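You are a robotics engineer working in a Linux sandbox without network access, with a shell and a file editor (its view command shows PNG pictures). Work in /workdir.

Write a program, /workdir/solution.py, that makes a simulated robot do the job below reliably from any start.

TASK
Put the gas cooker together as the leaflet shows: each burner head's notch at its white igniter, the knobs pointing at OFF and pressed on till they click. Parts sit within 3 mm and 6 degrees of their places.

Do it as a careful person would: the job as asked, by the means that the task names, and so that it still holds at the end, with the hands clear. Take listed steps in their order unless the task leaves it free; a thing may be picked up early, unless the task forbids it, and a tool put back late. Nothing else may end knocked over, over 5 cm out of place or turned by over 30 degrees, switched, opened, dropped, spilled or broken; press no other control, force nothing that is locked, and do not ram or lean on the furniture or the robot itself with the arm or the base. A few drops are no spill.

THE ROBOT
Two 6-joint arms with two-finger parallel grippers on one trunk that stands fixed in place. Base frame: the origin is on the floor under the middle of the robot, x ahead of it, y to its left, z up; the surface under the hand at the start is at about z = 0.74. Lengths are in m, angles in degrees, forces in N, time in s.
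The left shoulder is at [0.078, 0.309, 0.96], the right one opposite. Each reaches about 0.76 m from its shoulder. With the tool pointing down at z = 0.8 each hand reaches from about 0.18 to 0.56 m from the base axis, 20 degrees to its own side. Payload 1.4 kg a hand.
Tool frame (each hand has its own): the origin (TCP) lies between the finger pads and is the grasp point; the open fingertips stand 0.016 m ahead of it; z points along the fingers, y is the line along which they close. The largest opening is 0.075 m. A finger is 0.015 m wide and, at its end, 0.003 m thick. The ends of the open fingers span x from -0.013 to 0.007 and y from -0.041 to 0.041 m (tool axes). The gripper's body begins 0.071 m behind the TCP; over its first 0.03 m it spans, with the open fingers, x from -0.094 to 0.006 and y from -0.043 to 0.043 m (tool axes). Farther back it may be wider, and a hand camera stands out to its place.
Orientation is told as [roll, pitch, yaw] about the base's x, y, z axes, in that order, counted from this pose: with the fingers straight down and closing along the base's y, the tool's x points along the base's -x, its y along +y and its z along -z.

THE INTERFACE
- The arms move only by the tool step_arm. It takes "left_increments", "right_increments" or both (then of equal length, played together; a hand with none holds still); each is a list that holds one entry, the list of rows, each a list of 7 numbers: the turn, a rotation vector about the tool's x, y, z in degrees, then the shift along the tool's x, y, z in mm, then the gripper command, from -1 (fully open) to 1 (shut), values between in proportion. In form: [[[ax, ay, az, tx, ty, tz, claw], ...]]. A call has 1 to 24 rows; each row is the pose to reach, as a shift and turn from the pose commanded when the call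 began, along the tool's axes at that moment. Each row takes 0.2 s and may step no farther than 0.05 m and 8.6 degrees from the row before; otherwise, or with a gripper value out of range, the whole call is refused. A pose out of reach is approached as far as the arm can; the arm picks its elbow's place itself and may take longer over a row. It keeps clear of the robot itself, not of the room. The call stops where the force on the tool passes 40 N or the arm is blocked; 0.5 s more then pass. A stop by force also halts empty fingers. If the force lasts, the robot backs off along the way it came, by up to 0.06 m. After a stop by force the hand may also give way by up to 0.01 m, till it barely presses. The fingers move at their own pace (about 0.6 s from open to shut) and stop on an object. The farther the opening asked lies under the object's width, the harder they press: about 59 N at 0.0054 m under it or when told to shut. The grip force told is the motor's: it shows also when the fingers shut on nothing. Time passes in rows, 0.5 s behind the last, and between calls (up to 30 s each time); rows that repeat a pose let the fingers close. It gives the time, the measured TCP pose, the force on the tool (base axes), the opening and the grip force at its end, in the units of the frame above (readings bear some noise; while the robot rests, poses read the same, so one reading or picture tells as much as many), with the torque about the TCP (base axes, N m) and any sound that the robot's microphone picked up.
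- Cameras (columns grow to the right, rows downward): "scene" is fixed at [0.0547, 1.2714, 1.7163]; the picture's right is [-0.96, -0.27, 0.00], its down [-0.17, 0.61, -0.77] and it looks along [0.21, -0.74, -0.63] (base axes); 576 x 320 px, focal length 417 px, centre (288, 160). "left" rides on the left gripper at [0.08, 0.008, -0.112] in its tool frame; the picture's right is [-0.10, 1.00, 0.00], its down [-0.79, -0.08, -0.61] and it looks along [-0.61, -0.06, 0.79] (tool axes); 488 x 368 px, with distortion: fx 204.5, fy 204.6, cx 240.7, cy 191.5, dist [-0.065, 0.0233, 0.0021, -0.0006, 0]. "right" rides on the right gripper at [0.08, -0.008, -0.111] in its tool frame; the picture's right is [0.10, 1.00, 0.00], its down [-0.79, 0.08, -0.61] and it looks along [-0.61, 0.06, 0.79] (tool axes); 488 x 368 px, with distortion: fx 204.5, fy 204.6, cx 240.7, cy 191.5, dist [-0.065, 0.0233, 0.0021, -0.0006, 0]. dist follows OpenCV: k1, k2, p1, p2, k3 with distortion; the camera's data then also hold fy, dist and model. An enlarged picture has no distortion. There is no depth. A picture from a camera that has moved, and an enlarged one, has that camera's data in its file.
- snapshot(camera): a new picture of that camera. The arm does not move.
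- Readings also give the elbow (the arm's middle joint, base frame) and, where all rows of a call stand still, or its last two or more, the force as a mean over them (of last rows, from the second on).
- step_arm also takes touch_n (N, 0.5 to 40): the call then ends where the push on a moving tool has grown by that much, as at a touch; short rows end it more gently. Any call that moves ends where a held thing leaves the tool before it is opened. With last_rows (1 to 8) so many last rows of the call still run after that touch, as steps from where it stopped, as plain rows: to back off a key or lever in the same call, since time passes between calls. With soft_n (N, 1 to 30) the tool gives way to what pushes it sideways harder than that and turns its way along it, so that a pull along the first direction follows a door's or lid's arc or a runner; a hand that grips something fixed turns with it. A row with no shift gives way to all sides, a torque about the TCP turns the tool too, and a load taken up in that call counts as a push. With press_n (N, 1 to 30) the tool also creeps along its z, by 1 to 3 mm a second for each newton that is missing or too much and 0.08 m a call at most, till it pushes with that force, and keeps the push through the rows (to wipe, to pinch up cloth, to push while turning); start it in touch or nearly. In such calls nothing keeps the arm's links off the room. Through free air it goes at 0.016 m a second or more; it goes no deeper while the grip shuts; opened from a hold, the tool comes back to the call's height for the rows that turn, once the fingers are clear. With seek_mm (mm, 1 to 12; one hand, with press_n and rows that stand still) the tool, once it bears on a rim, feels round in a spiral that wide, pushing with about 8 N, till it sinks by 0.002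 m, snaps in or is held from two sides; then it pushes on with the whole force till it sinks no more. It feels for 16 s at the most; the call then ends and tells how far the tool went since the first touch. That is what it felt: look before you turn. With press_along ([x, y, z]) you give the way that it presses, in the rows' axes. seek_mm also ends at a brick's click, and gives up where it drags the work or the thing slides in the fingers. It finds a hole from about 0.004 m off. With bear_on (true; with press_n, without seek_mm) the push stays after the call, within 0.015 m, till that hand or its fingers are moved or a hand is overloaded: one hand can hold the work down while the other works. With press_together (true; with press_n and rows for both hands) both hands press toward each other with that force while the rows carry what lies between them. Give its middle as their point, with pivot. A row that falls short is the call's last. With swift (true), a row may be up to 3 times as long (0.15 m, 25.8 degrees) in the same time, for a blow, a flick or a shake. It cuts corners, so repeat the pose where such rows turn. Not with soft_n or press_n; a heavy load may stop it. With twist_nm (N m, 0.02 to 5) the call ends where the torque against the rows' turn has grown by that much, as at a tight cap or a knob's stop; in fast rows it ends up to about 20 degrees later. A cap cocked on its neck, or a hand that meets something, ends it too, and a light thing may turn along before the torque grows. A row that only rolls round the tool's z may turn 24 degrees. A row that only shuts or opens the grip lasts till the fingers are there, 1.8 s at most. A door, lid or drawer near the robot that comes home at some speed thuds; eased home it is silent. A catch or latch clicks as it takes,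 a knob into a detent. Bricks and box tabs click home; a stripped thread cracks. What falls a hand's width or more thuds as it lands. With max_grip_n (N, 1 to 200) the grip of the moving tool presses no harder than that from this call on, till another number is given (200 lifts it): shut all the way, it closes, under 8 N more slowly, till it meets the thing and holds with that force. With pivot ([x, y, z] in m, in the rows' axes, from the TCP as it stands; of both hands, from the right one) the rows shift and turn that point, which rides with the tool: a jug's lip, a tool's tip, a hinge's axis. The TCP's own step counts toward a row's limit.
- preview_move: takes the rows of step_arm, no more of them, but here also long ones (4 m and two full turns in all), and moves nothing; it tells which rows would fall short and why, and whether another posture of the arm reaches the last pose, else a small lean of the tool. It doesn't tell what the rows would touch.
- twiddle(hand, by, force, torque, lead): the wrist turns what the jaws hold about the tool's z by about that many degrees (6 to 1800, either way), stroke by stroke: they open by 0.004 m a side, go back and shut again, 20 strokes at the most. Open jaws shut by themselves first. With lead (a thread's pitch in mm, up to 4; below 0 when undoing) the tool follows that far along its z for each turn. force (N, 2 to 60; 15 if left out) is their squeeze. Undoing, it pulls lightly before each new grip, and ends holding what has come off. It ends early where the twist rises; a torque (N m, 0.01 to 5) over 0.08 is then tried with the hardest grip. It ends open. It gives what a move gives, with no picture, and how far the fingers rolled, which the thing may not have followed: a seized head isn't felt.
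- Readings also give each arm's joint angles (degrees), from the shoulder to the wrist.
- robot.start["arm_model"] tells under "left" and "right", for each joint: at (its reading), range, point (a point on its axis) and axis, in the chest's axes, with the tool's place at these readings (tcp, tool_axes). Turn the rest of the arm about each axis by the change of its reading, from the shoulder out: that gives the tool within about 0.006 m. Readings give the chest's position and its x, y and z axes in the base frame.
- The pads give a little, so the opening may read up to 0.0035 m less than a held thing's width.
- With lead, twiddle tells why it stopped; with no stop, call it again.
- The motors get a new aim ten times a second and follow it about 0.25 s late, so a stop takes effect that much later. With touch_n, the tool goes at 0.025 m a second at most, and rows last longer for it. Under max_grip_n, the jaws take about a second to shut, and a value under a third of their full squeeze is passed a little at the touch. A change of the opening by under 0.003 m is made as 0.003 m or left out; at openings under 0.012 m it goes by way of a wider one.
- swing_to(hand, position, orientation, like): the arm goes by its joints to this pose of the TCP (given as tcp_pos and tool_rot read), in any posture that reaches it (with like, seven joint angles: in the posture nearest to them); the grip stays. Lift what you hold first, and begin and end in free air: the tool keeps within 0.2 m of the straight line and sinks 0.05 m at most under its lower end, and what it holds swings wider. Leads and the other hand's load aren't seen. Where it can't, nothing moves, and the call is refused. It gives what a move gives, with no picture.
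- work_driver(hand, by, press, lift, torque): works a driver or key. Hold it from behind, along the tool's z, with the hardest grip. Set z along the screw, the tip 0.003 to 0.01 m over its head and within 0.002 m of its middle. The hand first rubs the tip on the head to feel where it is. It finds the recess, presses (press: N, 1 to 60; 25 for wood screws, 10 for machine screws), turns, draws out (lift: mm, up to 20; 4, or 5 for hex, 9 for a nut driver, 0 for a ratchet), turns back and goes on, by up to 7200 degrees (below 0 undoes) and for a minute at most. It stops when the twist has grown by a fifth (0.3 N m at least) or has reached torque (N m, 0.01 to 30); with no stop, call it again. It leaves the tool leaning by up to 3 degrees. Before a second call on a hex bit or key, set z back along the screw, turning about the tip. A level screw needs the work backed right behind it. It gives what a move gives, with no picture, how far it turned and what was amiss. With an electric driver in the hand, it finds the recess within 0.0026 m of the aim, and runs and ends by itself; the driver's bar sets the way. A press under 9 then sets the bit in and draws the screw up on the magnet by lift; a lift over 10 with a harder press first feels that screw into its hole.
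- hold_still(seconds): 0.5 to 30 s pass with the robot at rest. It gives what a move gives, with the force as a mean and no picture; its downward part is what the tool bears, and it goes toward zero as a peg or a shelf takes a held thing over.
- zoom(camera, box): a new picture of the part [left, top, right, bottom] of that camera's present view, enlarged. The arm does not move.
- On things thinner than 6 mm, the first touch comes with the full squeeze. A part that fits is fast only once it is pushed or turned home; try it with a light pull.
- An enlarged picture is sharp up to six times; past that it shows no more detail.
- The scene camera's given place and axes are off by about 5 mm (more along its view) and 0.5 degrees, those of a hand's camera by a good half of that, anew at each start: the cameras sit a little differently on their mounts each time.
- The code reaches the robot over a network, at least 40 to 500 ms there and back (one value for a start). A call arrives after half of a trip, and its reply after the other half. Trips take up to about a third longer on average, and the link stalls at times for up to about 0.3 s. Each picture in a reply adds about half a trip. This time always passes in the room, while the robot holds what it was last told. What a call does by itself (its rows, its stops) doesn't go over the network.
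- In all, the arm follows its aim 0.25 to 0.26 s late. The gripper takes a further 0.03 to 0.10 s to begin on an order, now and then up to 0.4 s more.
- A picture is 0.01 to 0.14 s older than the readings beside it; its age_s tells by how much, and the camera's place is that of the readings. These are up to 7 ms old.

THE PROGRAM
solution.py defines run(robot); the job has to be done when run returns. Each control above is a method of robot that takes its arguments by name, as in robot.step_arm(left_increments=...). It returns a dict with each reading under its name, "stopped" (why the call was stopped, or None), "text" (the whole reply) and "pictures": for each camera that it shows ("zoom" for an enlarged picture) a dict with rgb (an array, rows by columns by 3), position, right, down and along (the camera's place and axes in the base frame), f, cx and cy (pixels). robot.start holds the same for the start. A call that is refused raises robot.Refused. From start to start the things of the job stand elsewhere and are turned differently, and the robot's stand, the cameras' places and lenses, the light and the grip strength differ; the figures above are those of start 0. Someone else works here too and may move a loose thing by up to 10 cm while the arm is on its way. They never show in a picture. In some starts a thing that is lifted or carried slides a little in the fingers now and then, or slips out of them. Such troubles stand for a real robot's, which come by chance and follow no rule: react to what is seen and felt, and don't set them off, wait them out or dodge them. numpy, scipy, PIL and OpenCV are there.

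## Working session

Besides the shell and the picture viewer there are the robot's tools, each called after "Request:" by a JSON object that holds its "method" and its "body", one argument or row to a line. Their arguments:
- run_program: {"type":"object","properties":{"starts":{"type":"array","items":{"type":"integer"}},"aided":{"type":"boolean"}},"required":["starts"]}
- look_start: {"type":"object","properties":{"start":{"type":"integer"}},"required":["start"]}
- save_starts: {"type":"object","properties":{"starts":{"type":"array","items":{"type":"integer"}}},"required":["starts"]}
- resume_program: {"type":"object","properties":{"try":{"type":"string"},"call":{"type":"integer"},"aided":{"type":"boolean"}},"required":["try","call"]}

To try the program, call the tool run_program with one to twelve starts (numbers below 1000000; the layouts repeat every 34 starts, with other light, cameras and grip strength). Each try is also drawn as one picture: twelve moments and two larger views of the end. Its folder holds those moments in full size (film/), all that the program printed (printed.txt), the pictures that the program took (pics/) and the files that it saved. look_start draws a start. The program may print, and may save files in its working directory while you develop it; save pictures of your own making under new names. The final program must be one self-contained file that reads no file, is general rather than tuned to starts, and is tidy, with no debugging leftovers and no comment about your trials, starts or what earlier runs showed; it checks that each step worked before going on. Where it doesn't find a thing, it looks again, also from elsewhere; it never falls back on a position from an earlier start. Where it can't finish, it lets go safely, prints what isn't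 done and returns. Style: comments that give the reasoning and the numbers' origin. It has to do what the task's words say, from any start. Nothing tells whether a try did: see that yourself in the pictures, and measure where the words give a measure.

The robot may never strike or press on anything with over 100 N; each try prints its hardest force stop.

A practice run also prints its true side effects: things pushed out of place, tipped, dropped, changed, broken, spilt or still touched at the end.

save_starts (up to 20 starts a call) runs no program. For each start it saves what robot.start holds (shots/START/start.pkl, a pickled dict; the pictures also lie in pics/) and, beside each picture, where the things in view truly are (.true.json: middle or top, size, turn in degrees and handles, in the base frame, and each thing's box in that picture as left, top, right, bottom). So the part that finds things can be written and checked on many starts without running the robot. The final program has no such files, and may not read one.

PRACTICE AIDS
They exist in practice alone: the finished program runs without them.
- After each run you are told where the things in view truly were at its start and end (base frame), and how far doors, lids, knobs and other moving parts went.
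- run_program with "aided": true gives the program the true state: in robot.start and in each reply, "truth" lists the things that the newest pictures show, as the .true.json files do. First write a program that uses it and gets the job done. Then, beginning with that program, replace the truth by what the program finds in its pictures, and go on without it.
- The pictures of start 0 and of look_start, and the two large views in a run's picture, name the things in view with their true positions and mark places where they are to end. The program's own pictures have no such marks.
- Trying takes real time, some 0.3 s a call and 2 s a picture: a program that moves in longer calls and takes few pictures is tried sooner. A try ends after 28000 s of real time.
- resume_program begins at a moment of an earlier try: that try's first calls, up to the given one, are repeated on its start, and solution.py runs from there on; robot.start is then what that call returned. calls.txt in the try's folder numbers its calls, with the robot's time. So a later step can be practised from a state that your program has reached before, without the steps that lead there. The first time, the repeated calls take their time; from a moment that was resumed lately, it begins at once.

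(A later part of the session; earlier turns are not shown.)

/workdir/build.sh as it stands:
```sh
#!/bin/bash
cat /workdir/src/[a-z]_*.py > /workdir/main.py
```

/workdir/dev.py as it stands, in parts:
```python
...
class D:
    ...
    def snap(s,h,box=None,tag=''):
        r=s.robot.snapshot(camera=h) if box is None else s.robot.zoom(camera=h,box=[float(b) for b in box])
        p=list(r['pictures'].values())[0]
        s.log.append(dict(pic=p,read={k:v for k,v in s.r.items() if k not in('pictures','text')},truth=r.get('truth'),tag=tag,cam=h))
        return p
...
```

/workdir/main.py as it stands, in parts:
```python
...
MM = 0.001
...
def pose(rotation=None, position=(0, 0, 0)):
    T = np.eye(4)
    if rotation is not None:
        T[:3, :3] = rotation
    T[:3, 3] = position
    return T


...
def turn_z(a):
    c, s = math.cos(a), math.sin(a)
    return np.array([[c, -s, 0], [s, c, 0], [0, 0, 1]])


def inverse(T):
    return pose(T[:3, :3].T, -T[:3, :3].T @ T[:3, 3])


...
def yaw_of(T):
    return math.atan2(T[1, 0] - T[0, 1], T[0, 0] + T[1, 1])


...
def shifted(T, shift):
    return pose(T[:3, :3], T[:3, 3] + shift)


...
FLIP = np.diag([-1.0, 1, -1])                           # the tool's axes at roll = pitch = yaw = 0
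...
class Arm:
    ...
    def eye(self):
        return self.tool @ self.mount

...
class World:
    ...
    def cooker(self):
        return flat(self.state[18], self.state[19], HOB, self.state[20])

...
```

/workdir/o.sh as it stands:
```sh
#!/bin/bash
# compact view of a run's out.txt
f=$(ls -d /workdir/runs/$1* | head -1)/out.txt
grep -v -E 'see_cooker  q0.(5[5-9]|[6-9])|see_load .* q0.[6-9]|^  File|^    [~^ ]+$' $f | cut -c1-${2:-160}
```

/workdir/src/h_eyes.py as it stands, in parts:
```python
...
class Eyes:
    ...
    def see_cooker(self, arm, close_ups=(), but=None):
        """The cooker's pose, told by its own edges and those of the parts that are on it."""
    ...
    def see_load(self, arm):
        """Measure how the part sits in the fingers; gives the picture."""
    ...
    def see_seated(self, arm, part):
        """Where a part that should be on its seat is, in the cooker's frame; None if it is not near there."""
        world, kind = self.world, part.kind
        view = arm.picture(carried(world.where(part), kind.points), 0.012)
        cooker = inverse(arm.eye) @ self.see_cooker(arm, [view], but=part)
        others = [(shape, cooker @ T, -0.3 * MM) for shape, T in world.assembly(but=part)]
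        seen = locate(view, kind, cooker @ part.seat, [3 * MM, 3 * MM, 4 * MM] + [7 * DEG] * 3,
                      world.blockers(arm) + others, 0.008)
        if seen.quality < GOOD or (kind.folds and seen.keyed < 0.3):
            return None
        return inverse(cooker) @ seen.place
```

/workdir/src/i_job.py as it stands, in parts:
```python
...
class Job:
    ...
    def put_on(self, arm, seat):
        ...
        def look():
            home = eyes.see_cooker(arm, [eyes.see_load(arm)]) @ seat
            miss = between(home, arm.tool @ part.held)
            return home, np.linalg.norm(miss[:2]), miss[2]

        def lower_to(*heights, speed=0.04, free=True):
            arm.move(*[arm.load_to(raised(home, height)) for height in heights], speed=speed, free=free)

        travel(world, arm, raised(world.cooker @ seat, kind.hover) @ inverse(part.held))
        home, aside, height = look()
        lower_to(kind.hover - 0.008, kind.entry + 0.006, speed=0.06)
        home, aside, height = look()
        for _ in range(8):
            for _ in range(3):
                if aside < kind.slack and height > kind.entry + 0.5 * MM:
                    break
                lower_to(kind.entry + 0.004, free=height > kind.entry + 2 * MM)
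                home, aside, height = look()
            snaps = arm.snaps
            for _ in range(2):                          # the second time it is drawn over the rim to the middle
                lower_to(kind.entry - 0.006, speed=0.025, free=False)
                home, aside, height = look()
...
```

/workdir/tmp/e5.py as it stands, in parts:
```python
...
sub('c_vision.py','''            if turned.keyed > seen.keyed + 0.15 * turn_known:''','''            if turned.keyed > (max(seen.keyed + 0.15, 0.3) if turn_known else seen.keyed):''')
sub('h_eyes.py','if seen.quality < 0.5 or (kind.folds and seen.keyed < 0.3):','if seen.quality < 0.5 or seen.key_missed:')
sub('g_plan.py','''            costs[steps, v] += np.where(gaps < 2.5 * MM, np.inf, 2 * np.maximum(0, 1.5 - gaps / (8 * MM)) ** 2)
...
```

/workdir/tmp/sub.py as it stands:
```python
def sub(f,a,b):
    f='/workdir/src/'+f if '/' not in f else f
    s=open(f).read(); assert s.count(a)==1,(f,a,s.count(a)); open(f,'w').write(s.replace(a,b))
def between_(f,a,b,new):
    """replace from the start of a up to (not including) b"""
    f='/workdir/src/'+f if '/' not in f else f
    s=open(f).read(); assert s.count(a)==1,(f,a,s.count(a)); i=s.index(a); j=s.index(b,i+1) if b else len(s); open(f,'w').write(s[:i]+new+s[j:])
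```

```bash
cd /workdir; cat > tmp/e6.py <<'E'
from sub import *
sub('h_eyes.py','''        return inverse(cooker) @ seen.place
''','''        # Distance is told by size alone, to some 3 mm; within that the part is taken to be at its seat's height.
        found = inverse(cooker) @ seen.place
        sight = cooker[:3, :3].T @ seen.place[:3, 3] / np.linalg.norm(seen.place[:3, 3])
        return shifted(found, sight * np.clip((kind.seated - found[2, 3]) / sight[2], -3 * MM, 3 * MM))
''')
sub('i_job.py','''            home = eyes.see_cooker(arm, [eyes.see_load(arm)]) @ seat
''','''            home = shifted(eyes.see_cooker(arm, [eyes.see_load(arm)]) @ seat, offset)
''')
sub('i_job.py','''        home, aside, height = look()
        lower_to(kind.hover''','''        ahead, offset = turn_z(yaw_of(arm.tool @ pose(FLIP)))[:, 0], 0
        home, aside, height = look()
        lower_to(kind.hover''')
sub('i_job.py','''        for _ in range(8):
            for _ in range(3):''','''        # The camera is least sure along its line of sight, so later attempts aim a little nearer and farther.
        for attempt, shift in enumerate((0, 0, 1.3, -1.3, 0, 2.2, -2.2, 0)):
            if attempt:
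                offset = shift * MM * ahead
                home, aside, height = look()
            for _ in range(3):''')
sub('i_job.py',"ahead, offset = turn_z(yaw_of(arm.tool @ pose(FLIP)))[:, 0], 0","ahead, offset = turn_z(math.atan2(arm.eye[1, 2], arm.eye[0, 2]))[:, 0], 0")
E
PYTHONPATH=$PYTHONPATH:tmp python tmp/e6.py && ./build.sh
cat > sum.sh <<'E'
#!/bin/bash
for d in /workdir/runs/$1*; do echo "== $(basename $d)"; grep -E 'cost|SEATED|!!|NOT|looked|^[a-z ]+: |PLAN|may_go False|Error|Stopped' $d/out.txt | sed -E 's/from.*t=/t=/; s/"(left|right) joints allow[^"]*",? ?//g; s/ cost / /; s/ swing 0//; s/ span [0-9]+//; s/SEATED [a-z ]+//; s/\[.heard: snap.\]/snap/; s/ None / /' | cut -c1-${2:-170} | paste -sd' ' | sed 's/  */ /g'; done
E
chmod +x sum.sh
```

```text
(no output)
```

Request:
{"method": "run_program", "body": {
  "starts": [4,6,8,11,12,13,23,24,25,29,16,5]
}}

```text
start 4: the program ran to its end; ended at 639 s after 423 calls; force stops 0; side effects: none; picture: runs/021_start4/film.png
truly, at the start (base frame, m): gas cooker middle [0.454, 0.294, 0.786], turned -102.0 degrees; burner tray middle [0.242, 0.664, 0.747], turned 87.0 degrees; large burner head middle [0.273, -0.035, 0.753], turned 135.0 degrees; brass flame ring middle [0.221, 0.066, 0.747], turned -65.0 degrees; large burner cap middle [0.221, 0.402, 0.747], turned 8.0 degrees; pan support middle [0.52, 0.686, 0.77], turned -43.0 degrees; burner tray middle [0.31, -0.244, 0.747], turned 94.0 degrees; small burner head middle [0.24, 0.541, 0.753], turned -40.0 degrees; small burner cap middle [0.228, 0.176, 0.747], turned -91.0 degrees; pan support middle [0.548, -0.061, 0.77], turned 173.0 degrees; control knob middle [0.239, 0.251, 0.75], turned -90.0 degrees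; control knob middle [0.229, 0.324, 0.75], turned -70.0 degrees
truly, at the end (base frame, m): gas cooker middle [0.454, 0.294, 0.786], turned -102.0 degrees; burner tray middle [0.512, 0.397, 0.809], turned 36.0 degrees; large burner head middle [0.513, 0.397, 0.823], turned -102.0 degrees; brass flame ring middle [0.513, 0.397, 0.837], turned 93.0 degrees; large burner cap middle [0.513, 0.397, 0.846], turned -125.0 degrees; pan support middle [0.511, 0.397, 0.832], turned -12.0 degrees; burner tray middle [0.47, 0.198, 0.809], turned 154.0 degrees; small burner head middle [0.47, 0.198, 0.823], turned -102.0 degrees; small burner cap middle [0.47, 0.198, 0.837], turned -53.0 degrees; pan support middle [0.47, 0.199, 0.832], turned 168.0 degrees; control knob middle [0.359, 0.279, 0.816], turned -103.0 degrees; control knob middle [0.378, 0.369, 0.816], turned -102.0 degrees
The cooker is put together.
real 915s

start 6: the program ran to its end; ended at 637 s after 516 calls; force stops 0; side effects: none; picture: runs/021_start6/film.png
truly, at the start (base frame, m): gas cooker middle [0.613, 0.252, 0.786], turned -88.0 degrees; burner tray middle [0.445, 0.635, 0.747], turned 126.0 degrees; large burner head middle [0.427, -0.035, 0.753], turned 49.0 degrees; brass flame ring middle [0.411, 0.068, 0.747], turned -88.0 degrees; large burner cap middle [0.375, 0.371, 0.747], turned -68.0 degrees; pan support middle [0.657, 0.619, 0.77], turned -149.0 degrees; burner tray middle [0.466, -0.24, 0.747], turned 129.0 degrees; small burner head middle [0.38, 0.451, 0.753], turned 174.0 degrees; small burner cap middle [0.349, 0.139, 0.747], turned -87.0 degrees; pan support middle [0.707, -0.186, 0.77], turned -21.0 degrees; control knob middle [0.421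, 0.167, 0.75], turned -107.0 degrees; control knob middle [0.384, 0.228, 0.75], turned -15.0 degrees
truly, at the end (base frame, m): gas cooker middle [0.613, 0.252, 0.786], turned -88.0 degrees; burner tray middle [0.644, 0.365, 0.809], turned 91.0 degrees; large burner head middle [0.645, 0.366, 0.823], turned -88.0 degrees; brass flame ring middle [0.646, 0.366, 0.837], turned -45.0 degrees; large burner cap middle [0.646, 0.366, 0.846], turned -76.0 degrees; pan support middle [0.645, 0.364, 0.832], turned -88.0 degrees; burner tray middle [0.652, 0.161, 0.809], turned 175.0 degrees; small burner head middle [0.651, 0.162, 0.823], turned -87.0 degrees; small burner cap middle [0.651, 0.162, 0.837], turned -72.0 degrees; pan support middle [0.653, 0.162, 0.832], turned 2.0 degrees; control knob middle [0.524, 0.214, 0.816], turned -88.0 degrees; control knob middle [0.521, 0.306, 0.816], turned -88.0 degrees
The cooker is put together.
real 1129s

start 8: the program ran to its end; ended at 554 s after 461 calls; force stops 0; side effects: none; picture: runs/021_start8/film.png
truly, at the start (base frame, m): gas cooker middle [0.444, 0.1, 0.786], turned 96.0 degrees; burner tray middle [0.357, 0.627, 0.747], turned 168.0 degrees; large burner head middle [0.186, -0.036, 0.753], turned -88.0 degrees; brass flame ring middle [0.233, 0.049, 0.747], turned 5.0 degrees; large burner cap middle [0.24, 0.466, 0.747], turned 26.0 degrees; pan support middle [0.605, 0.665, 0.77], turned 84.0 degrees; burner tray middle [0.229, -0.25, 0.747], turned 83.0 degrees; small burner head middle [0.349, 0.431, 0.753], turned -37.0 degrees; small burner cap middle [0.231, 0.134, 0.747], turned -82.0 degrees; pan support middle [0.43, -0.263, 0.77], turned -127.0 degrees;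 control knob middle [0.225, 0.201, 0.75], turned -75.0 degrees; control knob middle [0.231, 0.305, 0.75], turned 103.0 degrees
truly, at the end (base frame, m): gas cooker middle [0.444, 0.1, 0.786], turned 96.0 degrees; burner tray middle [0.398, 0.188, 0.809], turned 94.0 degrees; large burner head middle [0.419, -0.016, 0.823], turned 96.0 degrees; brass flame ring middle [0.419, -0.016, 0.837], turned 59.0 degrees; large burner cap middle [0.419, -0.016, 0.846], turned -87.0 degrees; pan support middle [0.399, 0.187, 0.832], turned 6.0 degrees; burner tray middle [0.419, -0.016, 0.809], turned -139.0 degrees; small burner cap middle [0.398, 0.188, 0.837], turned -54.0 degrees; pan support middle [0.42, -0.016, 0.832], turned -84.0 degrees; control knob middle [0.539, 0.053, 0.816], turned 96.0 degrees; control knob middle [0.53, 0.144, 0.816], turned 96.0 degrees
large head: the robot's body is in the way
flame ring: a move ended early: out of reach
flame ring: the robot's body is in the way
knob: a move ended early: out of reach
The cooker is put together.
real 840s

start 11: the program ran to its end; ended at 985 s after 866 calls; force stops 0; side effects: none; picture: runs/021_start11/film.png
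truly, at the start (base frame, m): gas cooker middle [0.616, 0.179, 0.786], turned 99.0 degrees; burner tray middle [0.421, 0.673, 0.747], turned -67.0 degrees; large burner head middle [0.384, -0.037, 0.753], turned -177.0 degrees; brass flame ring middle [0.388, 0.077, 0.747], turned -105.0 degrees; large burner cap middle [0.388, 0.419, 0.747], turned -165.0 degrees; pan support middle [0.642, 0.621, 0.77], turned -36.0 degrees; burner tray middle [0.44, -0.207, 0.747], turned 57.0 degrees; small burner head middle [0.373, 0.504, 0.753], turned 173.0 degrees; small burner cap middle [0.357, 0.177, 0.747], turned -99.0 degrees; pan support middle [0.694, -0.171, 0.77], turned -2.0 degrees; control knob middle [0.398, 0.254, 0.75], turned 36.0 degrees; control knob middle [0.375, 0.325, 0.75], turned 37.0 degrees
truly, at the end (base frame, m): gas cooker middle [0.616, 0.179, 0.786], turned 99.0 degrees; burner tray middle [0.566, 0.264, 0.809], turned -120.0 degrees; large burner head middle [0.598, 0.062, 0.823], turned 99.0 degrees; brass flame ring middle [0.599, 0.063, 0.837], turned -96.0 degrees; large burner cap middle [0.599, 0.062, 0.846], turned 153.0 degrees; pan support middle [0.565, 0.263, 0.832], turned -81.0 degrees; burner tray middle [0.598, 0.062, 0.809], turned 101.0 degrees; small burner head middle [0.567, 0.263, 0.823], turned 100.0 degrees; small burner cap middle [0.567, 0.263, 0.837], turned -80.0 degrees; pan support middle [0.598, 0.061, 0.832], turned 9.0 degrees; control knob middle [0.422, 0.409, 0.75], turned 110.0 degrees; control knob middle [0.384, 0.169, 0.75], turned 70.0 degrees
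tray: a move ended early: stopped in row 4 (left hand): the held thing left the tool; the commanded pose is now the measured one
knob: the knob is not seen in the fingers
knob: the knob does not go on
knob: the knob is not seen in the fingers
knob: the knob does not go on
Stopped, as the knob is not on its seat.
Not put on: knob, knob
real 2065s

start 12: the program ran to its end; ended at 443 s after 420 calls; force stops 0; side effects: none; picture: runs/021_start12/film.png
truly, at the start (base frame, m): gas cooker middle [0.425, 0.282, 0.786], turned 88.0 degrees; burner tray middle [0.26, 0.655, 0.747], turned 16.0 degrees; large burner head middle [0.226, 0.023, 0.753], turned -3.0 degrees; brass flame ring middle [0.209, 0.116, 0.747], turned -88.0 degrees; large burner cap middle [0.23, 0.402, 0.747], turned -96.0 degrees; pan support middle [0.44, 0.61, 0.77], turned -175.0 degrees; burner tray middle [0.312, -0.182, 0.747], turned -115.0 degrees; small burner head middle [0.214, 0.518, 0.753], turned -57.0 degrees; small burner cap middle [0.23, 0.185, 0.747], turned -88.0 degrees; pan support middle [0.563, -0.062, 0.77], turned -3.0 degrees; control knob middle [0.215, 0.25, 0.75], turned -116.0 degrees; control knob middle [0.244, 0.324, 0.75], turned -50.0 degrees; cooker leaflet middle [0.707, 0.246, 0.873], turned -87.0 degrees
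truly, at the end (base frame, m): gas cooker middle [0.425, 0.283, 0.786], turned 88.0 degrees; burner tray middle [0.391, 0.375, 0.809], turned -32.0 degrees; large burner head middle [0.386, 0.171, 0.823], turned 88.0 degrees; brass flame ring middle [0.386, 0.171, 0.837], turned -58.0 degrees; large burner cap middle [0.386, 0.17, 0.846], turned -127.0 degrees; pan support middle [0.391, 0.374, 0.832], turned 178.0 degrees; burner tray middle [0.385, 0.17, 0.809], turned -67.0 degrees; small burner head middle [0.392, 0.375, 0.823], turned 88.0 degrees; small burner cap middle [0.392, 0.375, 0.837], turned 21.0 degrees; pan support middle [0.385, 0.169, 0.832], turned -2.0 degrees; control knob middle [0.513, 0.223, 0.816], turned 86.0 degrees; control knob middle [0.516, 0.315, 0.816], turned 88.0 degrees
large cap: the robot's body is in the way
The cooker is put together.
real 789s

start 13: the program ran to its end; ended at 436 s after 314 calls; force stops 0; side effects: cooker large support is still touched; picture: runs/021_start13/film.png
truly, at the start (base frame, m): gas cooker middle [0.571, 0.238, 0.786], turned 85.0 degrees; burner tray middle [0.486, 0.699, 0.747], turned 91.0 degrees; large burner head middle [0.342, -0.009, 0.753], turned -136.0 degrees; brass flame ring middle [0.349, 0.118, 0.747], turned -94.0 degrees; large burner cap middle [0.37, 0.466, 0.747], turned -52.0 degrees; pan support middle [0.755, 0.572, 0.77], turned 95.0 degrees; burner tray middle [0.473, -0.175, 0.747], turned 16.0 degrees; small burner head middle [0.325, 0.573, 0.753], turned -178.0 degrees; small burner cap middle [0.327, 0.19, 0.747], turned -90.0 degrees; pan support middle [0.675, -0.171, 0.77], turned -29.0 degrees; control knob middle [0.308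, 0.259, 0.75], turned -36.0 degrees; control knob middle [0.374, 0.354, 0.75], turned -88.0 degrees
truly, at the end (base frame, m): gas cooker middle [0.571, 0.238, 0.786], turned 85.0 degrees; burner tray middle [0.542, 0.331, 0.809], turned 45.0 degrees; large burner head middle [0.526, 0.128, 0.823], turned 85.0 degrees; brass flame ring middle [0.526, 0.127, 0.837], turned -88.0 degrees; large burner cap middle [0.526, 0.128, 0.846], turned -107.0 degrees; pan support middle [0.788, 0.531, 0.771], turned 58.0 degrees; burner tray middle [0.525, 0.128, 0.809], turned 50.0 degrees; small burner head middle [0.542, 0.331, 0.823], turned 85.0 degrees; small burner cap middle [0.541, 0.331, 0.837], turned -64.0 degrees; pan support middle [0.675, -0.171, 0.77], turned -29.0 degrees; control knob middle [0.308, 0.259, 0.75], turned -36.0 degrees; control knob middle [0.374, 0.354, 0.75], turned -88.0 degrees; cooker leaflet middle [0.837, 0.208, 0.873], turned -91.0 degrees
pan support: no clear way
pan support: no clear way
pan support: no clear way
pan support: no clear way
pan support: no clear way
pan support: no clear way
pan support: no clear way
pan support: no clear way
pan support: no clear way
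pan support: no clear way
pan support: no clear way
pan support: no clear way
Stopped, as the pan support is not on its seat.
Not put on: pan support, pan support, knob, knob
real 594s

start 23: the program ran to its end; ended at 2631 s after 1685 calls; force stops 0; side effects: none; picture: runs/021_start23/film.png
truly, at the start (base frame, m): gas cooker middle [0.432, 0.121, 0.786], turned -86.0 degrees; burner tray middle [0.375, 0.485, 0.747], turned -24.0 degrees; large burner head middle [0.238, -0.085, 0.753], turned -26.0 degrees; brass flame ring middle [0.431, -0.218, 0.747], turned -46.0 degrees; large burner cap middle [0.238, 0.265, 0.747], turned -83.0 degrees; pan support middle [0.59, 0.509, 0.77], turned -60.0 degrees; burner tray middle [0.293, -0.257, 0.747], turned -85.0 degrees; small burner head middle [0.207, 0.371, 0.753], turned -36.0 degrees; small burner cap middle [0.239, 0.023, 0.747], turned -177.0 degrees; pan support middle [0.474, -0.371, 0.77], turned -18.0 degrees; control knob middle [0.25, 0.145, 0.75], turned -128.0 degrees; control knob middle [0.186, 0.183, 0.75], turned 121.0 degrees
truly, at the end (base frame, m): gas cooker middle [0.432, 0.121, 0.786], turned -86.0 degrees; burner tray middle [0.46, 0.236, 0.809], turned -45.0 degrees; large burner head middle [0.46, 0.236, 0.823], turned -86.0 degrees; brass flame ring middle [0.431, -0.218, 0.747], turned -46.0 degrees; large burner cap middle [0.238, 0.265, 0.747], turned -83.0 degrees; pan support middle [0.59, 0.509, 0.77], turned -60.0 degrees; burner tray middle [0.474, 0.033, 0.809], turned -38.0 degrees; small burner head middle [0.26, 0.492, 0.753], turned 129.0 degrees; small burner cap middle [0.239, 0.023, 0.747], turned -177.0 degrees; pan support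 middle [0.474, -0.371, 0.77], turned -18.0 degrees; control knob middle [0.25, 0.145, 0.75], turned -128.0 degrees; control knob middle [0.186, 0.183, 0.75], turned 121.0 degrees
small head: a move ended early: stopped in row 5 (left hand): the held thing left the tool; the commanded pose is now the measured one
small head: not found: small head
small head: not found: small head
small head: not found: small head
small head: not found: small head
small head: not found: small head
small head: not found: small head
small head: not found: small head
small head: not found: small head
small head: not found: small head
small head: not found: small head
Stopped, as the small head is not on its seat.
Not put on: small head, flame ring, large cap, small cap, pan support, pan support, knob, knob
real 2946s

start 24: the program ran to its end; ended at 557 s after 423 calls; force stops 0; side effects: none; picture: runs/021_start24/film.png
truly, at the start (base frame, m): gas cooker middle [0.544, 0.281, 0.786], turned -86.0 degrees; burner tray middle [0.416, 0.665, 0.747], turned -9.0 degrees; large burner head middle [0.53, -0.026, 0.753], turned 110.0 degrees; brass flame ring middle [0.315, 0.128, 0.747], turned -92.0 degrees; large burner cap middle [0.331, 0.407, 0.747], turned -91.0 degrees; pan support middle [0.713, 0.682, 0.77], turned -95.0 degrees; burner tray middle [0.4, -0.144, 0.747], turned 85.0 degrees; small burner head middle [0.353, 0.522, 0.753], turned 13.0 degrees; small burner cap middle [0.305, 0.017, 0.747], turned -139.0 degrees; pan support middle [0.601, -0.198, 0.77], turned 80.0 degrees; control knob middle [0.326, 0.249, 0.75], turned 111.0 degrees; control knob middle [0.335, 0.312, 0.75], turned -71.0 degrees
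truly, at the end (base frame, m): gas cooker middle [0.544, 0.281, 0.786], turned -86.0 degrees; burner tray middle [0.572, 0.396, 0.809], turned -43.0 degrees; large burner head middle [0.573, 0.396, 0.823], turned -87.0 degrees; brass flame ring middle [0.573, 0.396, 0.837], turned -38.0 degrees; large burner cap middle [0.573, 0.396, 0.846], turned -96.0 degrees; pan support middle [0.574, 0.395, 0.832], turned -86.0 degrees; burner tray middle [0.585, 0.192, 0.809], turned 129.0 degrees; small burner head middle [0.586, 0.193, 0.823], turned -85.0 degrees; small burner cap middle [0.586, 0.194, 0.837], turned -102.0 degrees; pan support middle [0.584, 0.191, 0.832], turned 93.0 degrees; control knob middle [0.456, 0.24, 0.816], turned -87.0 degrees; control knob middle [0.45, 0.332, 0.816], turned -86.0 degrees
The cooker is put together.
real 963s

start 25: the program ran to its end; ended at 656 s after 500 calls; force stops 0; side effects: none; picture: runs/021_start25/film.png
truly, at the start (base frame, m): gas cooker middle [0.587, 0.233, 0.786], turned 93.0 degrees; burner tray middle [0.512, 0.581, 0.747], turned -121.0 degrees; large burner head middle [0.401, -0.135, 0.753], turned 0.0 degrees; brass flame ring middle [0.445, -0.046, 0.747], turned -88.0 degrees; large burner cap middle [0.356, 0.349, 0.747], turned -80.0 degrees; pan support middle [0.716, 0.569, 0.77], turned 69.0 degrees; burner tray middle [0.477, -0.309, 0.747], turned 177.0 degrees; small burner head middle [0.363, 0.461, 0.753], turned 133.0 degrees; small burner cap middle [0.385, 0.063, 0.747], turned -48.0 degrees; pan support middle [0.651, -0.193, 0.77], turned 179.0 degrees; control knob middle [0.38, 0.153, 0.75], turned -102.0 degrees; control knob middle [0.361,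 0.243, 0.75], turned -47.0 degrees
truly, at the end (base frame, m): gas cooker middle [0.587, 0.233, 0.786], turned 93.0 degrees; burner tray middle [0.546, 0.321, 0.809], turned -144.0 degrees; large burner head middle [0.556, 0.118, 0.823], turned 93.0 degrees; brass flame ring middle [0.557, 0.118, 0.837], turned -43.0 degrees; large burner cap middle [0.556, 0.118, 0.846], turned -105.0 degrees; pan support middle [0.721, 0.573, 0.77], turned 69.0 degrees; burner tray middle [0.556, 0.118, 0.809], turned -150.0 degrees; small burner head middle [0.546, 0.322, 0.823], turned 93.0 degrees; small burner cap middle [0.546, 0.322, 0.837], turned -27.0 degrees; pan support middle [0.651, -0.193, 0.77], turned 179.0 degrees; control knob middle [0.38, 0.153, 0.75], turned -102.0 degrees; control knob middle [0.361, 0.243, 0.75], turned -47.0 degrees
flame ring: a move ended early: stopped in row 5 (left hand): the held thing left the tool; the commanded pose is now the measured one
small cap: a move ended early: stopped in row 4 (left hand): the held thing left the tool; the commanded pose is now the measured one
pan support: the cooker is not seen clearly
pan support: the cooker is not seen clearly
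pan support: a move ended early: stopped in row 20 (left hand): the held thing left the tool; the commanded pose is now the measured one
pan support: the cooker is not seen clearly
pan support: the cooker is not seen clearly
pan support: the cooker is not seen clearly
pan support: the cooker is not seen clearly
pan support: the cooker is not seen clearly
pan support: the cooker is not seen clearly
Stopped, as the pan support is not on its seat.
Not put on: pan support, pan support, knob, knob
real 922s

start 29: the program ran to its end; ended at 269 s after 132 calls; force stops 0; side effects: none; picture: runs/021_start29/film.png
truly, at the start (base frame, m): gas cooker middle [0.517, 0.189, 0.786], turned -90.0 degrees; burner tray middle [0.385, 0.586, 0.747], turned 167.0 degrees; large burner head middle [0.461, -0.102, 0.753], turned 140.0 degrees; brass flame ring middle [0.315, -0.03, 0.747], turned 173.0 degrees; large burner cap middle [0.697, 0.484, 0.747], turned -98.0 degrees; pan support middle [0.566, 0.696, 0.77], turned 1.0 degrees; burner tray middle [0.41, -0.257, 0.747], turned 11.0 degrees; small burner head middle [0.425, 0.448, 0.753], turned -132.0 degrees; small burner cap middle [0.309, 0.076, 0.747], turned -96.0 degrees; pan support middle [0.612, -0.273, 0.77], turned 36.0 degrees; control knob middle [0.334, 0.195, 0.75], turned -111.0 degrees; control knob middle [0.328, 0.359, 0.75], turned -168.0 degrees
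truly, at the end (base frame, m): gas cooker middle [0.517, 0.189, 0.786], turned -90.0 degrees; burner tray middle [0.385, 0.586, 0.747], turned 167.0 degrees; large burner head middle [0.461, -0.102, 0.753], turned 140.0 degrees; brass flame ring middle [0.315, -0.03, 0.747], turned 173.0 degrees; large burner cap middle [0.697, 0.484, 0.747], turned -98.0 degrees; pan support middle [0.566, 0.696, 0.77], turned 1.0 degrees; burner tray middle [0.41, -0.257, 0.747], turned 11.0 degrees; small burner head middle [0.425, 0.448, 0.753], turned -132.0 degrees; small burner cap middle [0.309, 0.076, 0.747], turned -96.0 degrees; pan support middle [0.612, -0.273, 0.77], turned 36.0 degrees; control knob middle [0.334, 0.195, 0.75], turned -111.0 degrees; control knob middle [0.328, 0.359, 0.75], turned -168.0 degrees
Stopped, as not found: tray, small head, large cap, pan support, knob.
Not put on: tray, tray, large head, small head, flame ring, large cap, small cap, pan support, pan support, knob, knob
real 434s

start 16: the program ran to its end; ended at 565 s after 451 calls; force stops 0; side effects: none; picture: runs/021_start16/film.png
truly, at the start (base frame, m): gas cooker middle [0.595, 0.13, 0.786], turned -91.0 degrees; burner tray middle [0.466, 0.63, 0.747], turned -76.0 degrees; large burner head middle [0.38, -0.092, 0.753], turned -14.0 degrees; brass flame ring middle [0.399, 0.0, 0.747], turned -105.0 degrees; large burner cap middle [0.564, 0.398, 0.747], turned -176.0 degrees; pan support middle [0.667, 0.551, 0.77], turned 30.0 degrees; burner tray middle [0.491, -0.311, 0.747], turned -106.0 degrees; small burner head middle [0.422, 0.44, 0.753], turned 117.0 degrees; small burner cap middle [0.417, 0.131, 0.747], turned -89.0 degrees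; pan support middle [0.685, -0.266, 0.77], turned -73.0 degrees; control knob middle [0.351, 0.131, 0.75], turned 133.0 degrees; control knob middle [0.391, 0.206, 0.75], turned -94.0 degrees
truly, at the end (base frame, m): gas cooker middle [0.595, 0.13, 0.786], turned -91.0 degrees; burner tray middle [0.632, 0.243, 0.809], turned -118.0 degrees; large burner head middle [0.633, 0.242, 0.823], turned -91.0 degrees; brass flame ring middle [0.633, 0.242, 0.837], turned -78.0 degrees; large burner cap middle [0.633, 0.242, 0.846], turned -147.0 degrees; pan support middle [0.632, 0.243, 0.832], turned -1.0 degrees; burner tray middle [0.629, 0.038, 0.809], turned -68.0 degrees; small burner head middle [0.63, 0.039, 0.823], turned -92.0 degrees; small burner cap middle [0.631, 0.039, 0.837], turned -81.0 degrees; pan support middle [0.63, 0.037, 0.832], turned 0.0 degrees; control knob middle [0.505, 0.096, 0.816], turned -91.0 degrees; control knob middle [0.506, 0.188, 0.816], turned -91.0 degrees
The cooker is put together.
real 896s

start 5: the program ran to its end; ended at 2615 s after 1659 calls; force stops 0; side effects: none; picture: runs/021_start5/film.png
truly, at the start (base frame, m): gas cooker middle [0.539, 0.224, 0.786], turned 92.0 degrees; burner tray middle [0.342, 0.565, 0.747], turned 26.0 degrees; large burner head middle [0.264, -0.104, 0.753], turned 168.0 degrees; brass flame ring middle [0.373, -0.057, 0.747], turned -38.0 degrees; large burner cap middle [0.28, 0.307, 0.747], turned -82.0 degrees; pan support middle [0.56, 0.559, 0.77], turned 33.0 degrees; burner tray middle [0.396, -0.316, 0.747], turned -154.0 degrees; small burner head middle [0.273, 0.39, 0.753], turned -69.0 degrees; small burner cap middle [0.27, 0.067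, 0.747], turned -47.0 degrees; pan support middle [0.584, -0.131, 0.77], turned 92.0 degrees; control knob middle [0.295, 0.155, 0.75], turned -167.0 degrees; control knob middle [0.364, 0.231, 0.75], turned 178.0 degrees
truly, at the end (base frame, m): gas cooker middle [0.539, 0.224, 0.786], turned 92.0 degrees; burner tray middle [0.499, 0.314, 0.809], turned -12.0 degrees; large burner head middle [0.507, 0.111, 0.823], turned 93.0 degrees; brass flame ring middle [0.497, 0.095, 0.843], turned -47.0 degrees; large burner cap middle [0.28, 0.307, 0.747], turned -82.0 degrees; pan support middle [0.56, 0.559, 0.77], turned 33.0 degrees; burner tray middle [0.507, 0.109, 0.809], turned -110.0 degrees; small burner head middle [0.499, 0.314, 0.823], turned 92.0 degrees; small burner cap middle [0.27, 0.067, 0.747], turned -47.0 degrees; pan support middle [0.584, -0.131, 0.77], turned 92.0 degrees; control knob middle [0.295, 0.155, 0.75], turned -167.0 degrees; control knob middle [0.364, 0.231, 0.75], turned 178.0 degrees
flame ring: a move ended early: stopped in row 8 (left hand): the held thing left the tool; the commanded pose is now the measured one
flame ring: not found: flame ring
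flame ring: not found: flame ring
flame ring: not found: flame ring
flame ring: not found: flame ring
flame ring: not found: flame ring
flame ring: not found: flame ring
flame ring: not found: flame ring
flame ring: not found: flame ring
flame ring: not found: flame ring
flame ring: not found: flame ring
Stopped, as the flame ring is not on its seat.
Not put on: flame ring, small cap, large cap, pan support, pan support, knob, knob
real 2736s
```

```bash
cd /workdir; ./o.sh 021_start29 190 | head -40; ./o.sh 021_start23 190 | grep -B8 -A14 'held thing' | head -40
```

```text
     014_see_cooker  q0.54 k0.00 [2.0 -6.6 -3.7|0.6 -1.6 3.0]
     016_see_cooker  q0.54 k0.00 [2.0 0.9 3.2|0.3 -0.2 -0.3]
  tile right [ 0.28 -0.25  0.74] tray:0.25 pan_support:0.25 large_cap:0.22 large_cap:0.19 small_cap:0.19 small_cap:0.18 small_head:0.17 flame_ring:0.16 large_head:0.15 small_cap:0.14 10
    id 17 tray [ 0.41 -0.26] tray:0.95/0.00 pan_support:0.23/0.07 -> tray
    id 19 large cap [ 0.32 -0.04] large_head:0.37/0.00 small_head:0.25/0.00 flame_ring:0.90/0.00 large_cap:0.73/0.00 small_cap:0.33/0.00 knob:0.22/0.28 -> flame ring
  tile right [ 0.48 -0.25  0.74] large_head:0.37 large_cap:0.32 knob:0.28 small_cap:0.26 small_head:0.25 pan_support:0.18 large_cap:0.18 large_cap:0.17 knob:0.16 small_cap:0.16 small_cap:0.1
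    id 25 large head [ 0.47 -0.1 ] large_head:0.92/0.88 small_head:0.23/0.22 flame_ring:0.49/0.00 large_cap:0.66/0.00 small_cap:0.25/0.00 knob:0.35/0.24 -> large head
    id 31 pan support [ 0.62 -0.27] tray:0.28/0.00 pan_support:0.74/0.67 -> pan support
  tile right [ 0.68 -0.25  0.74]  0
  tile right [ 0.35 -0.15  0.74] small_cap:0.10 large_cap:0.09 small_cap:0.09 knob:0.09 large_cap:0.09 knob:0.08 large_cap:0.08 large_cap:0.08 knob:0.08 large_cap:0.08 small_cap:0.08 knob:0.
    id 33 small cap [ 0.51 -0.11] large_head:0.14/0.28 small_head:0.16/0.00 flame_ring:0.05/0.00 large_cap:0.04/0.00 small_cap:0.09/0.00 knob:0.00/0.00 -> None
    id 39 large cap [0.29 0.03] large_head:0.12/0.16 small_head:0.11/0.22 flame_ring:0.11/0.00 large_cap:0.18/0.00 small_cap:0.14/0.00 knob:0.13/0.22 -> None
    id 45 small cap [ 0.46 -0.17] large_head:0.09/0.46 small_head:0.08/0.42 flame_ring:0.06/0.00 large_cap:0.12/0.00 small_cap:0.13/0.00 knob:0.10/0.04 -> None
    id 51 knob [ 0.28 -0.01] large_head:0.11/0.40 small_head:0.09/0.10 flame_ring:0.10/0.00 large_cap:0.14/0.00 small_cap:0.14/0.00 knob:0.15/0.47 -> None
    id 57 large cap [ 0.29 -0.08] large_head:0.09/0.44 small_head:0.09/0.40 flame_ring:0.08/0.00 large_cap:0.13/0.00 small_cap:0.12/0.00 knob:0.14/0.10 -> None
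    id 63 knob [ 0.38 -0.18] large_head:0.07/0.46 small_head:0.07/0.18 flame_ring:0.07/0.00 large_cap:0.06/0.00 small_cap:0.10/0.00 knob:0.11/0.20 -> None
    id 69 large cap [ 0.4  -0.16] large_head:0.08/0.46 small_head:0.08/0.43 flame_ring:0.07/0.00 large_cap:0.11/0.00 small_cap:0.10/0.00 knob:0.11/0.07 -> None
    id 75 knob [ 0.28 -0.04] large_head:0.08/0.22 small_head:0.11/0.28 flame_ring:0.08/0.00 large_cap:0.13/0.00 small_cap:0.13/0.00 knob:0.14/0.47 -> None
  tile right [ 0.55 -0.15  0.74] small_cap:0.10 large_cap:0.10 small_cap:0.10 large_cap:0.10 knob:0.09 knob:0.09 knob:0.09 knob:0.09 small_cap:0.09 knob:0.08 10
    id 81 small cap [ 0.69 -0.21] large_head:0.06/0.13 small_head:0.04/0.26 flame_ring:0.06/0.00 large_cap:0.06/0.00 small_cap:0.07/0.00 knob:0.03/0.00 -> None
    id 87 small cap [ 0.64 -0.18] large_head:0.09/0.14 small_head:0.11/0.12 flame_ring:0.11/0.00 large_cap:0.14/0.00 small_cap:0.13/0.00 knob:0.18/0.42 -> None
    id 93 knob [ 0.61 -0.19] large_head:0.09/0.46 small_head:0.09/0.32 flame_ring:0.09/0.00 large_cap:0.09/0.00 small_cap:0.12/0.00 knob:0.35/0.72 -> None
    id 99 knob [ 0.65 -0.21] large_head:0.07/0.10 small_head:0.09/0.00 flame_ring:0.09/0.00 large_cap:0.12/0.00 small_cap:0.11/0.00 knob:0.11/0.02 -> None
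  tile right [ 0.75 -0.15  0.74] knob:0.13 knob:0.13 knob:0.12 knob:0.12 knob:0.10 small_cap:0.10 knob:0.10 large_cap:0.10 large_cap:0.10 small_cap:0.10 knob:0.10 knob:0.09 24
    id 105 knob [ 0.73 -0.02] large_head:0.09/0.22 small_head:0.10/0.12 flame_ring:0.08/0.00 large_cap:0.14/0.00 small_cap:0.15/0.00 knob:0.16/0.49 -> None
    id 111 knob [ 0.73 -0.05] large_head:0.11/0.39 small_head:0.11/0.09 flame_ring:0.10/0.00 large_cap:0.11/0.00 small_cap:0.13/0.00 knob:0.20/0.35 -> None
    id 117 knob [ 0.68 -0.2 ] large_head:0.06/0.09 small_head:0.06/0.12 flame_ring:0.07/0.00 large_cap:0.06/0.00 small_cap:0.08/0.00 knob:0.36/0.80 -> None
    id 123 knob [0.75 0.04] large_head:0.13/0.14 small_head:0.14/0.34 flame_ring:0.11/0.00 large_cap:0.15/0.00 small_cap:0.17/0.00 knob:0.22/0.54 -> None
    id 129 knob [ 0.71 -0.24] large_head:0.07/0.14 small_head:0.06/0.14 flame_ring:0.09/0.00 large_cap:0.08/0.00 small_cap:0.09/0.00 knob:0.08/0.02 -> None
    id 135 knob [0.73 0.  ] large_head:0.11/0.42 small_head:0.12/0.26 flame_ring:0.10/0.00 large_cap:0.14/0.00 small_cap:0.14/0.00 knob:0.21/0.53 -> None
    id 141 knob [ 0.72 -0.3 ] large_head:0.08/0.14 small_head:0.09/0.47 flame_ring:0.08/0.00 large_cap:0.04/0.00 small_cap:0.08/0.00 knob:0.09/0.00 -> None
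    id 147 knob [0.73 0.02] large_head:0.12/0.42 small_head:0.14/0.38 flame_ring:0.11/0.00 large_cap:0.12/0.00 small_cap:0.15/0.00 knob:0.24/0.52 -> None
    id 153 small cap [ 0.64 -0.18] large_head:0.11/0.12 small_head:0.13/0.41 flame_ring:0.09/0.00 large_cap:0.12/0.00 small_cap:0.19/0.00 knob:0.29/0.47 -> None
    id 159 pan support [ 0.74 -0.2 ] tray:0.11/0.00 pan_support:0.11/0.15 -> None
  tile right [ 0.21 -0.07  0.74] large_cap:0.16 large_cap:0.14 small_cap:0.12 small_cap:0.12 knob:0.11 knob:0.10 small_cap:0.10 large_cap:0.10 large_cap:0.10 large_cap:0.10 small_cap:0.09 la
    id 161 large cap [ 0.23 -0.21] large_head:0.10/0.56 small_head:0.12/0.48 flame_ring:0.12/0.00 large_cap:0.17/0.00 small_cap:0.11/0.00 knob:0.17/0.41 -> None
    id 167 large cap [ 0.37 -0.07] large_head:0.09/0.00 small_head:0.09/0.31 flame_ring:0.09/0.00 large_cap:0.13/0.00 small_cap:0.09/0.00 knob:0.08/0.07 -> None
    id 173 small cap [0.22 0.05] large_head:0.10/0.48 small_head:0.06/0.01 flame_ring:0.07/0.00 large_cap:0.10/0.00 small_cap:0.09/0.00 knob:0.16/0.40 -> None
    id 179 large cap [0.23 0.03] large_head:0.09/0.48 small_head:0.05/0.07 flame_ring:0.07/0.00 large_cap:0.11/0.00 small_cap:0.08/0.00 knob:0.16/0.42 -> None
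    id 185 large cap [ 0.23 -0.03] large_head:0.08/0.50 small_head:0.05/0.08 flame_ring:0.07/0.00 large_cap:0.10/0.00 small_cap:0.08/0.00 knob:0.15/0.41 -> None
   at [1.5 0.3 0.5|-0.1 0.0 0.1]
   held [1.5 2.2 0.2|0.6 0.1 0.2] width 44.7
   put down [0.32 0.45 0.74]
small head left cost 0.1 lean 12 span 45 swing 0 from [0.32, 0.45, 0.74]  t=186
     126_see_part small head q0.90 k0.83 [1.0 4.7 -0.1|0.6 0.4 -0.5]
     127_see_part small head q0.88 k0.87 [0.1 -1.6 -0.3|0.6 0.5 -0.0]
   at [1.2 0.5 0.8|-0.1 0.2 -0.0]
   held [0.5 0.9 1.5|0.5 -0.4 -0.1] width 44.7
    !! 199.2 stopped in row 5 (left hand): the held thing left the tool; the commanded pose is now the measured one ["left joints allow a turn about the tool's z of: [130.0, -110.0]", 'heard
small head: a move ended early: stopped in row 5 (left hand): the held thing left the tool; the commanded pose is now the measured one
  tile left [0.37 0.42 0.74] small_head:0.25 1
    id 129 small head [0.26 0.49] large_head:0.15/0.30 small_head:0.27/0.26 flame_ring:0.17/0.00 large_cap:0.18/0.00 small_cap:0.42/0.00 knob:0.18/0.05 -> None
  tile left [0.28 0.31 0.74]  0
  tile left [0.28 0.59 0.74] small_head:0.27 1
    id 135 small head [0.25 0.5 ] large_head:0.13/0.35 small_head:0.27/0.20 flame_ring:0.17/0.00 large_cap:0.21/0.00 small_cap:0.53/0.00 knob:0.23/0.09 -> None
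  tile left [0.48 0.59 0.74]  0
  tile left [0.68 0.31 0.74] small_head:0.19 small_head:0.18 2
    id 141 small head [0.67 0.24] large_head:0.25/0.27 small_head:0.26/0.29 flame_ring:0.22/0.00 large_cap:0.22/0.00 small_cap:0.32/0.00 knob:0.43/0.57 -> None
    id 147 small head [0.69 0.3 ] large_head:0.27/0.44 small_head:0.29/0.31 flame_ring:0.23/0.00 large_cap:0.22/0.00 small_cap:0.32/0.00 knob:0.47/0.54 -> None
  tile left [0.68 0.59 0.74]  0
  tile left [0.28 0.03 0.74]  0
  tile left [0.68 0.03 0.74] small_head:0.18 small_head:0.17 small_head:0.14 3
    id 153 small head [0.68 0.1 ] large_head:0.30/0.43 small_head:0.33/0.26 flame_ring:0.28/0.00 large_cap:0.29/0.00 small_cap:0.53/0.00 knob:0.38/0.21 -> None
    id 159 small head [0.68 0.03] large_head:0.27/0.53 small_head:0.31/0.24 flame_ring:0.24/0.00 large_cap:0.34/0.00 small_cap:0.41/0.00 knob:0.42/0.44 -> None
```

View /workdir/runs/021_start23/film.png

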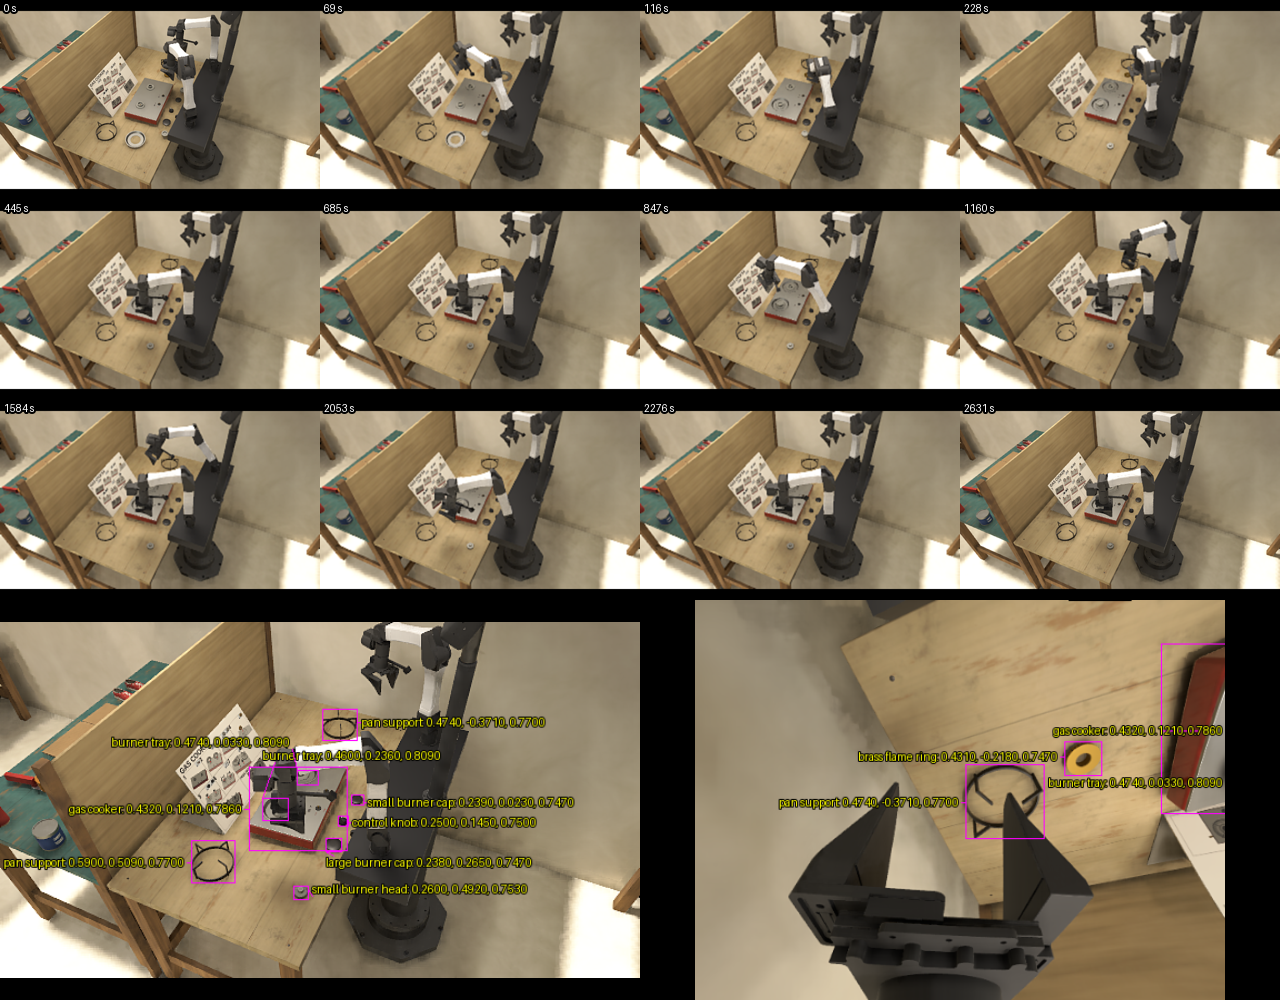

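```bash
cd /workdir && ls && wc -l src/*.py && cat build.sh && cat dev_solution.py && cat sum.sh o.sh
```

```text
__pycache__
build.sh
dev.py
dev_solution.py
geo.py
harness.py
kin.py
main.py
mont.py
o.sh
pics
runs
shots
solution.py
src
start0
sum.sh
tmp
vis.py
  117 src/a_base.py
  239 src/b_shapes.py
  224 src/c_vision.py
  234 src/d_arm.py
  117 src/e_kinds.py
  142 src/f_world.py
  158 src/g_plan.py
  214 src/h_eyes.py
  231 src/i_job.py
 1676 total
#!/bin/bash
cat /workdir/src/[a-z]_*.py > /workdir/main.py
import sys; sys.path.insert(0,'/workdir')
import harness
run=harness.logged(harness.main.run)
#!/bin/bash
for d in /workdir/runs/$1*; do echo "== $(basename $d)"; grep -E 'cost|SEATED|!!|NOT|looked|^[a-z ]+: |PLAN|may_go False|Error|Stopped' $d/out.txt | sed -E 's/from.*t=/t=/; s/"(left|right) joints allow[^"]*",? ?//g; s/ cost / /; s/ swing 0//; s/ span [0-9]+//; s/SEATED [a-z ]+//; s/\[.heard: snap.\]/snap/; s/ None / /' | cut -c1-${2:-170} | paste -sd' ' | sed 's/  */ /g'; done
#!/bin/bash
# compact view of a run's out.txt
f=$(ls -d /workdir/runs/$1* | head -1)/out.txt
grep -v -E 'see_cooker  q0.(5[5-9]|[6-9])|see_load .* q0.[6-9]|^  File|^    [~^ ]+$' $f | cut -c1-${2:-160}
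```

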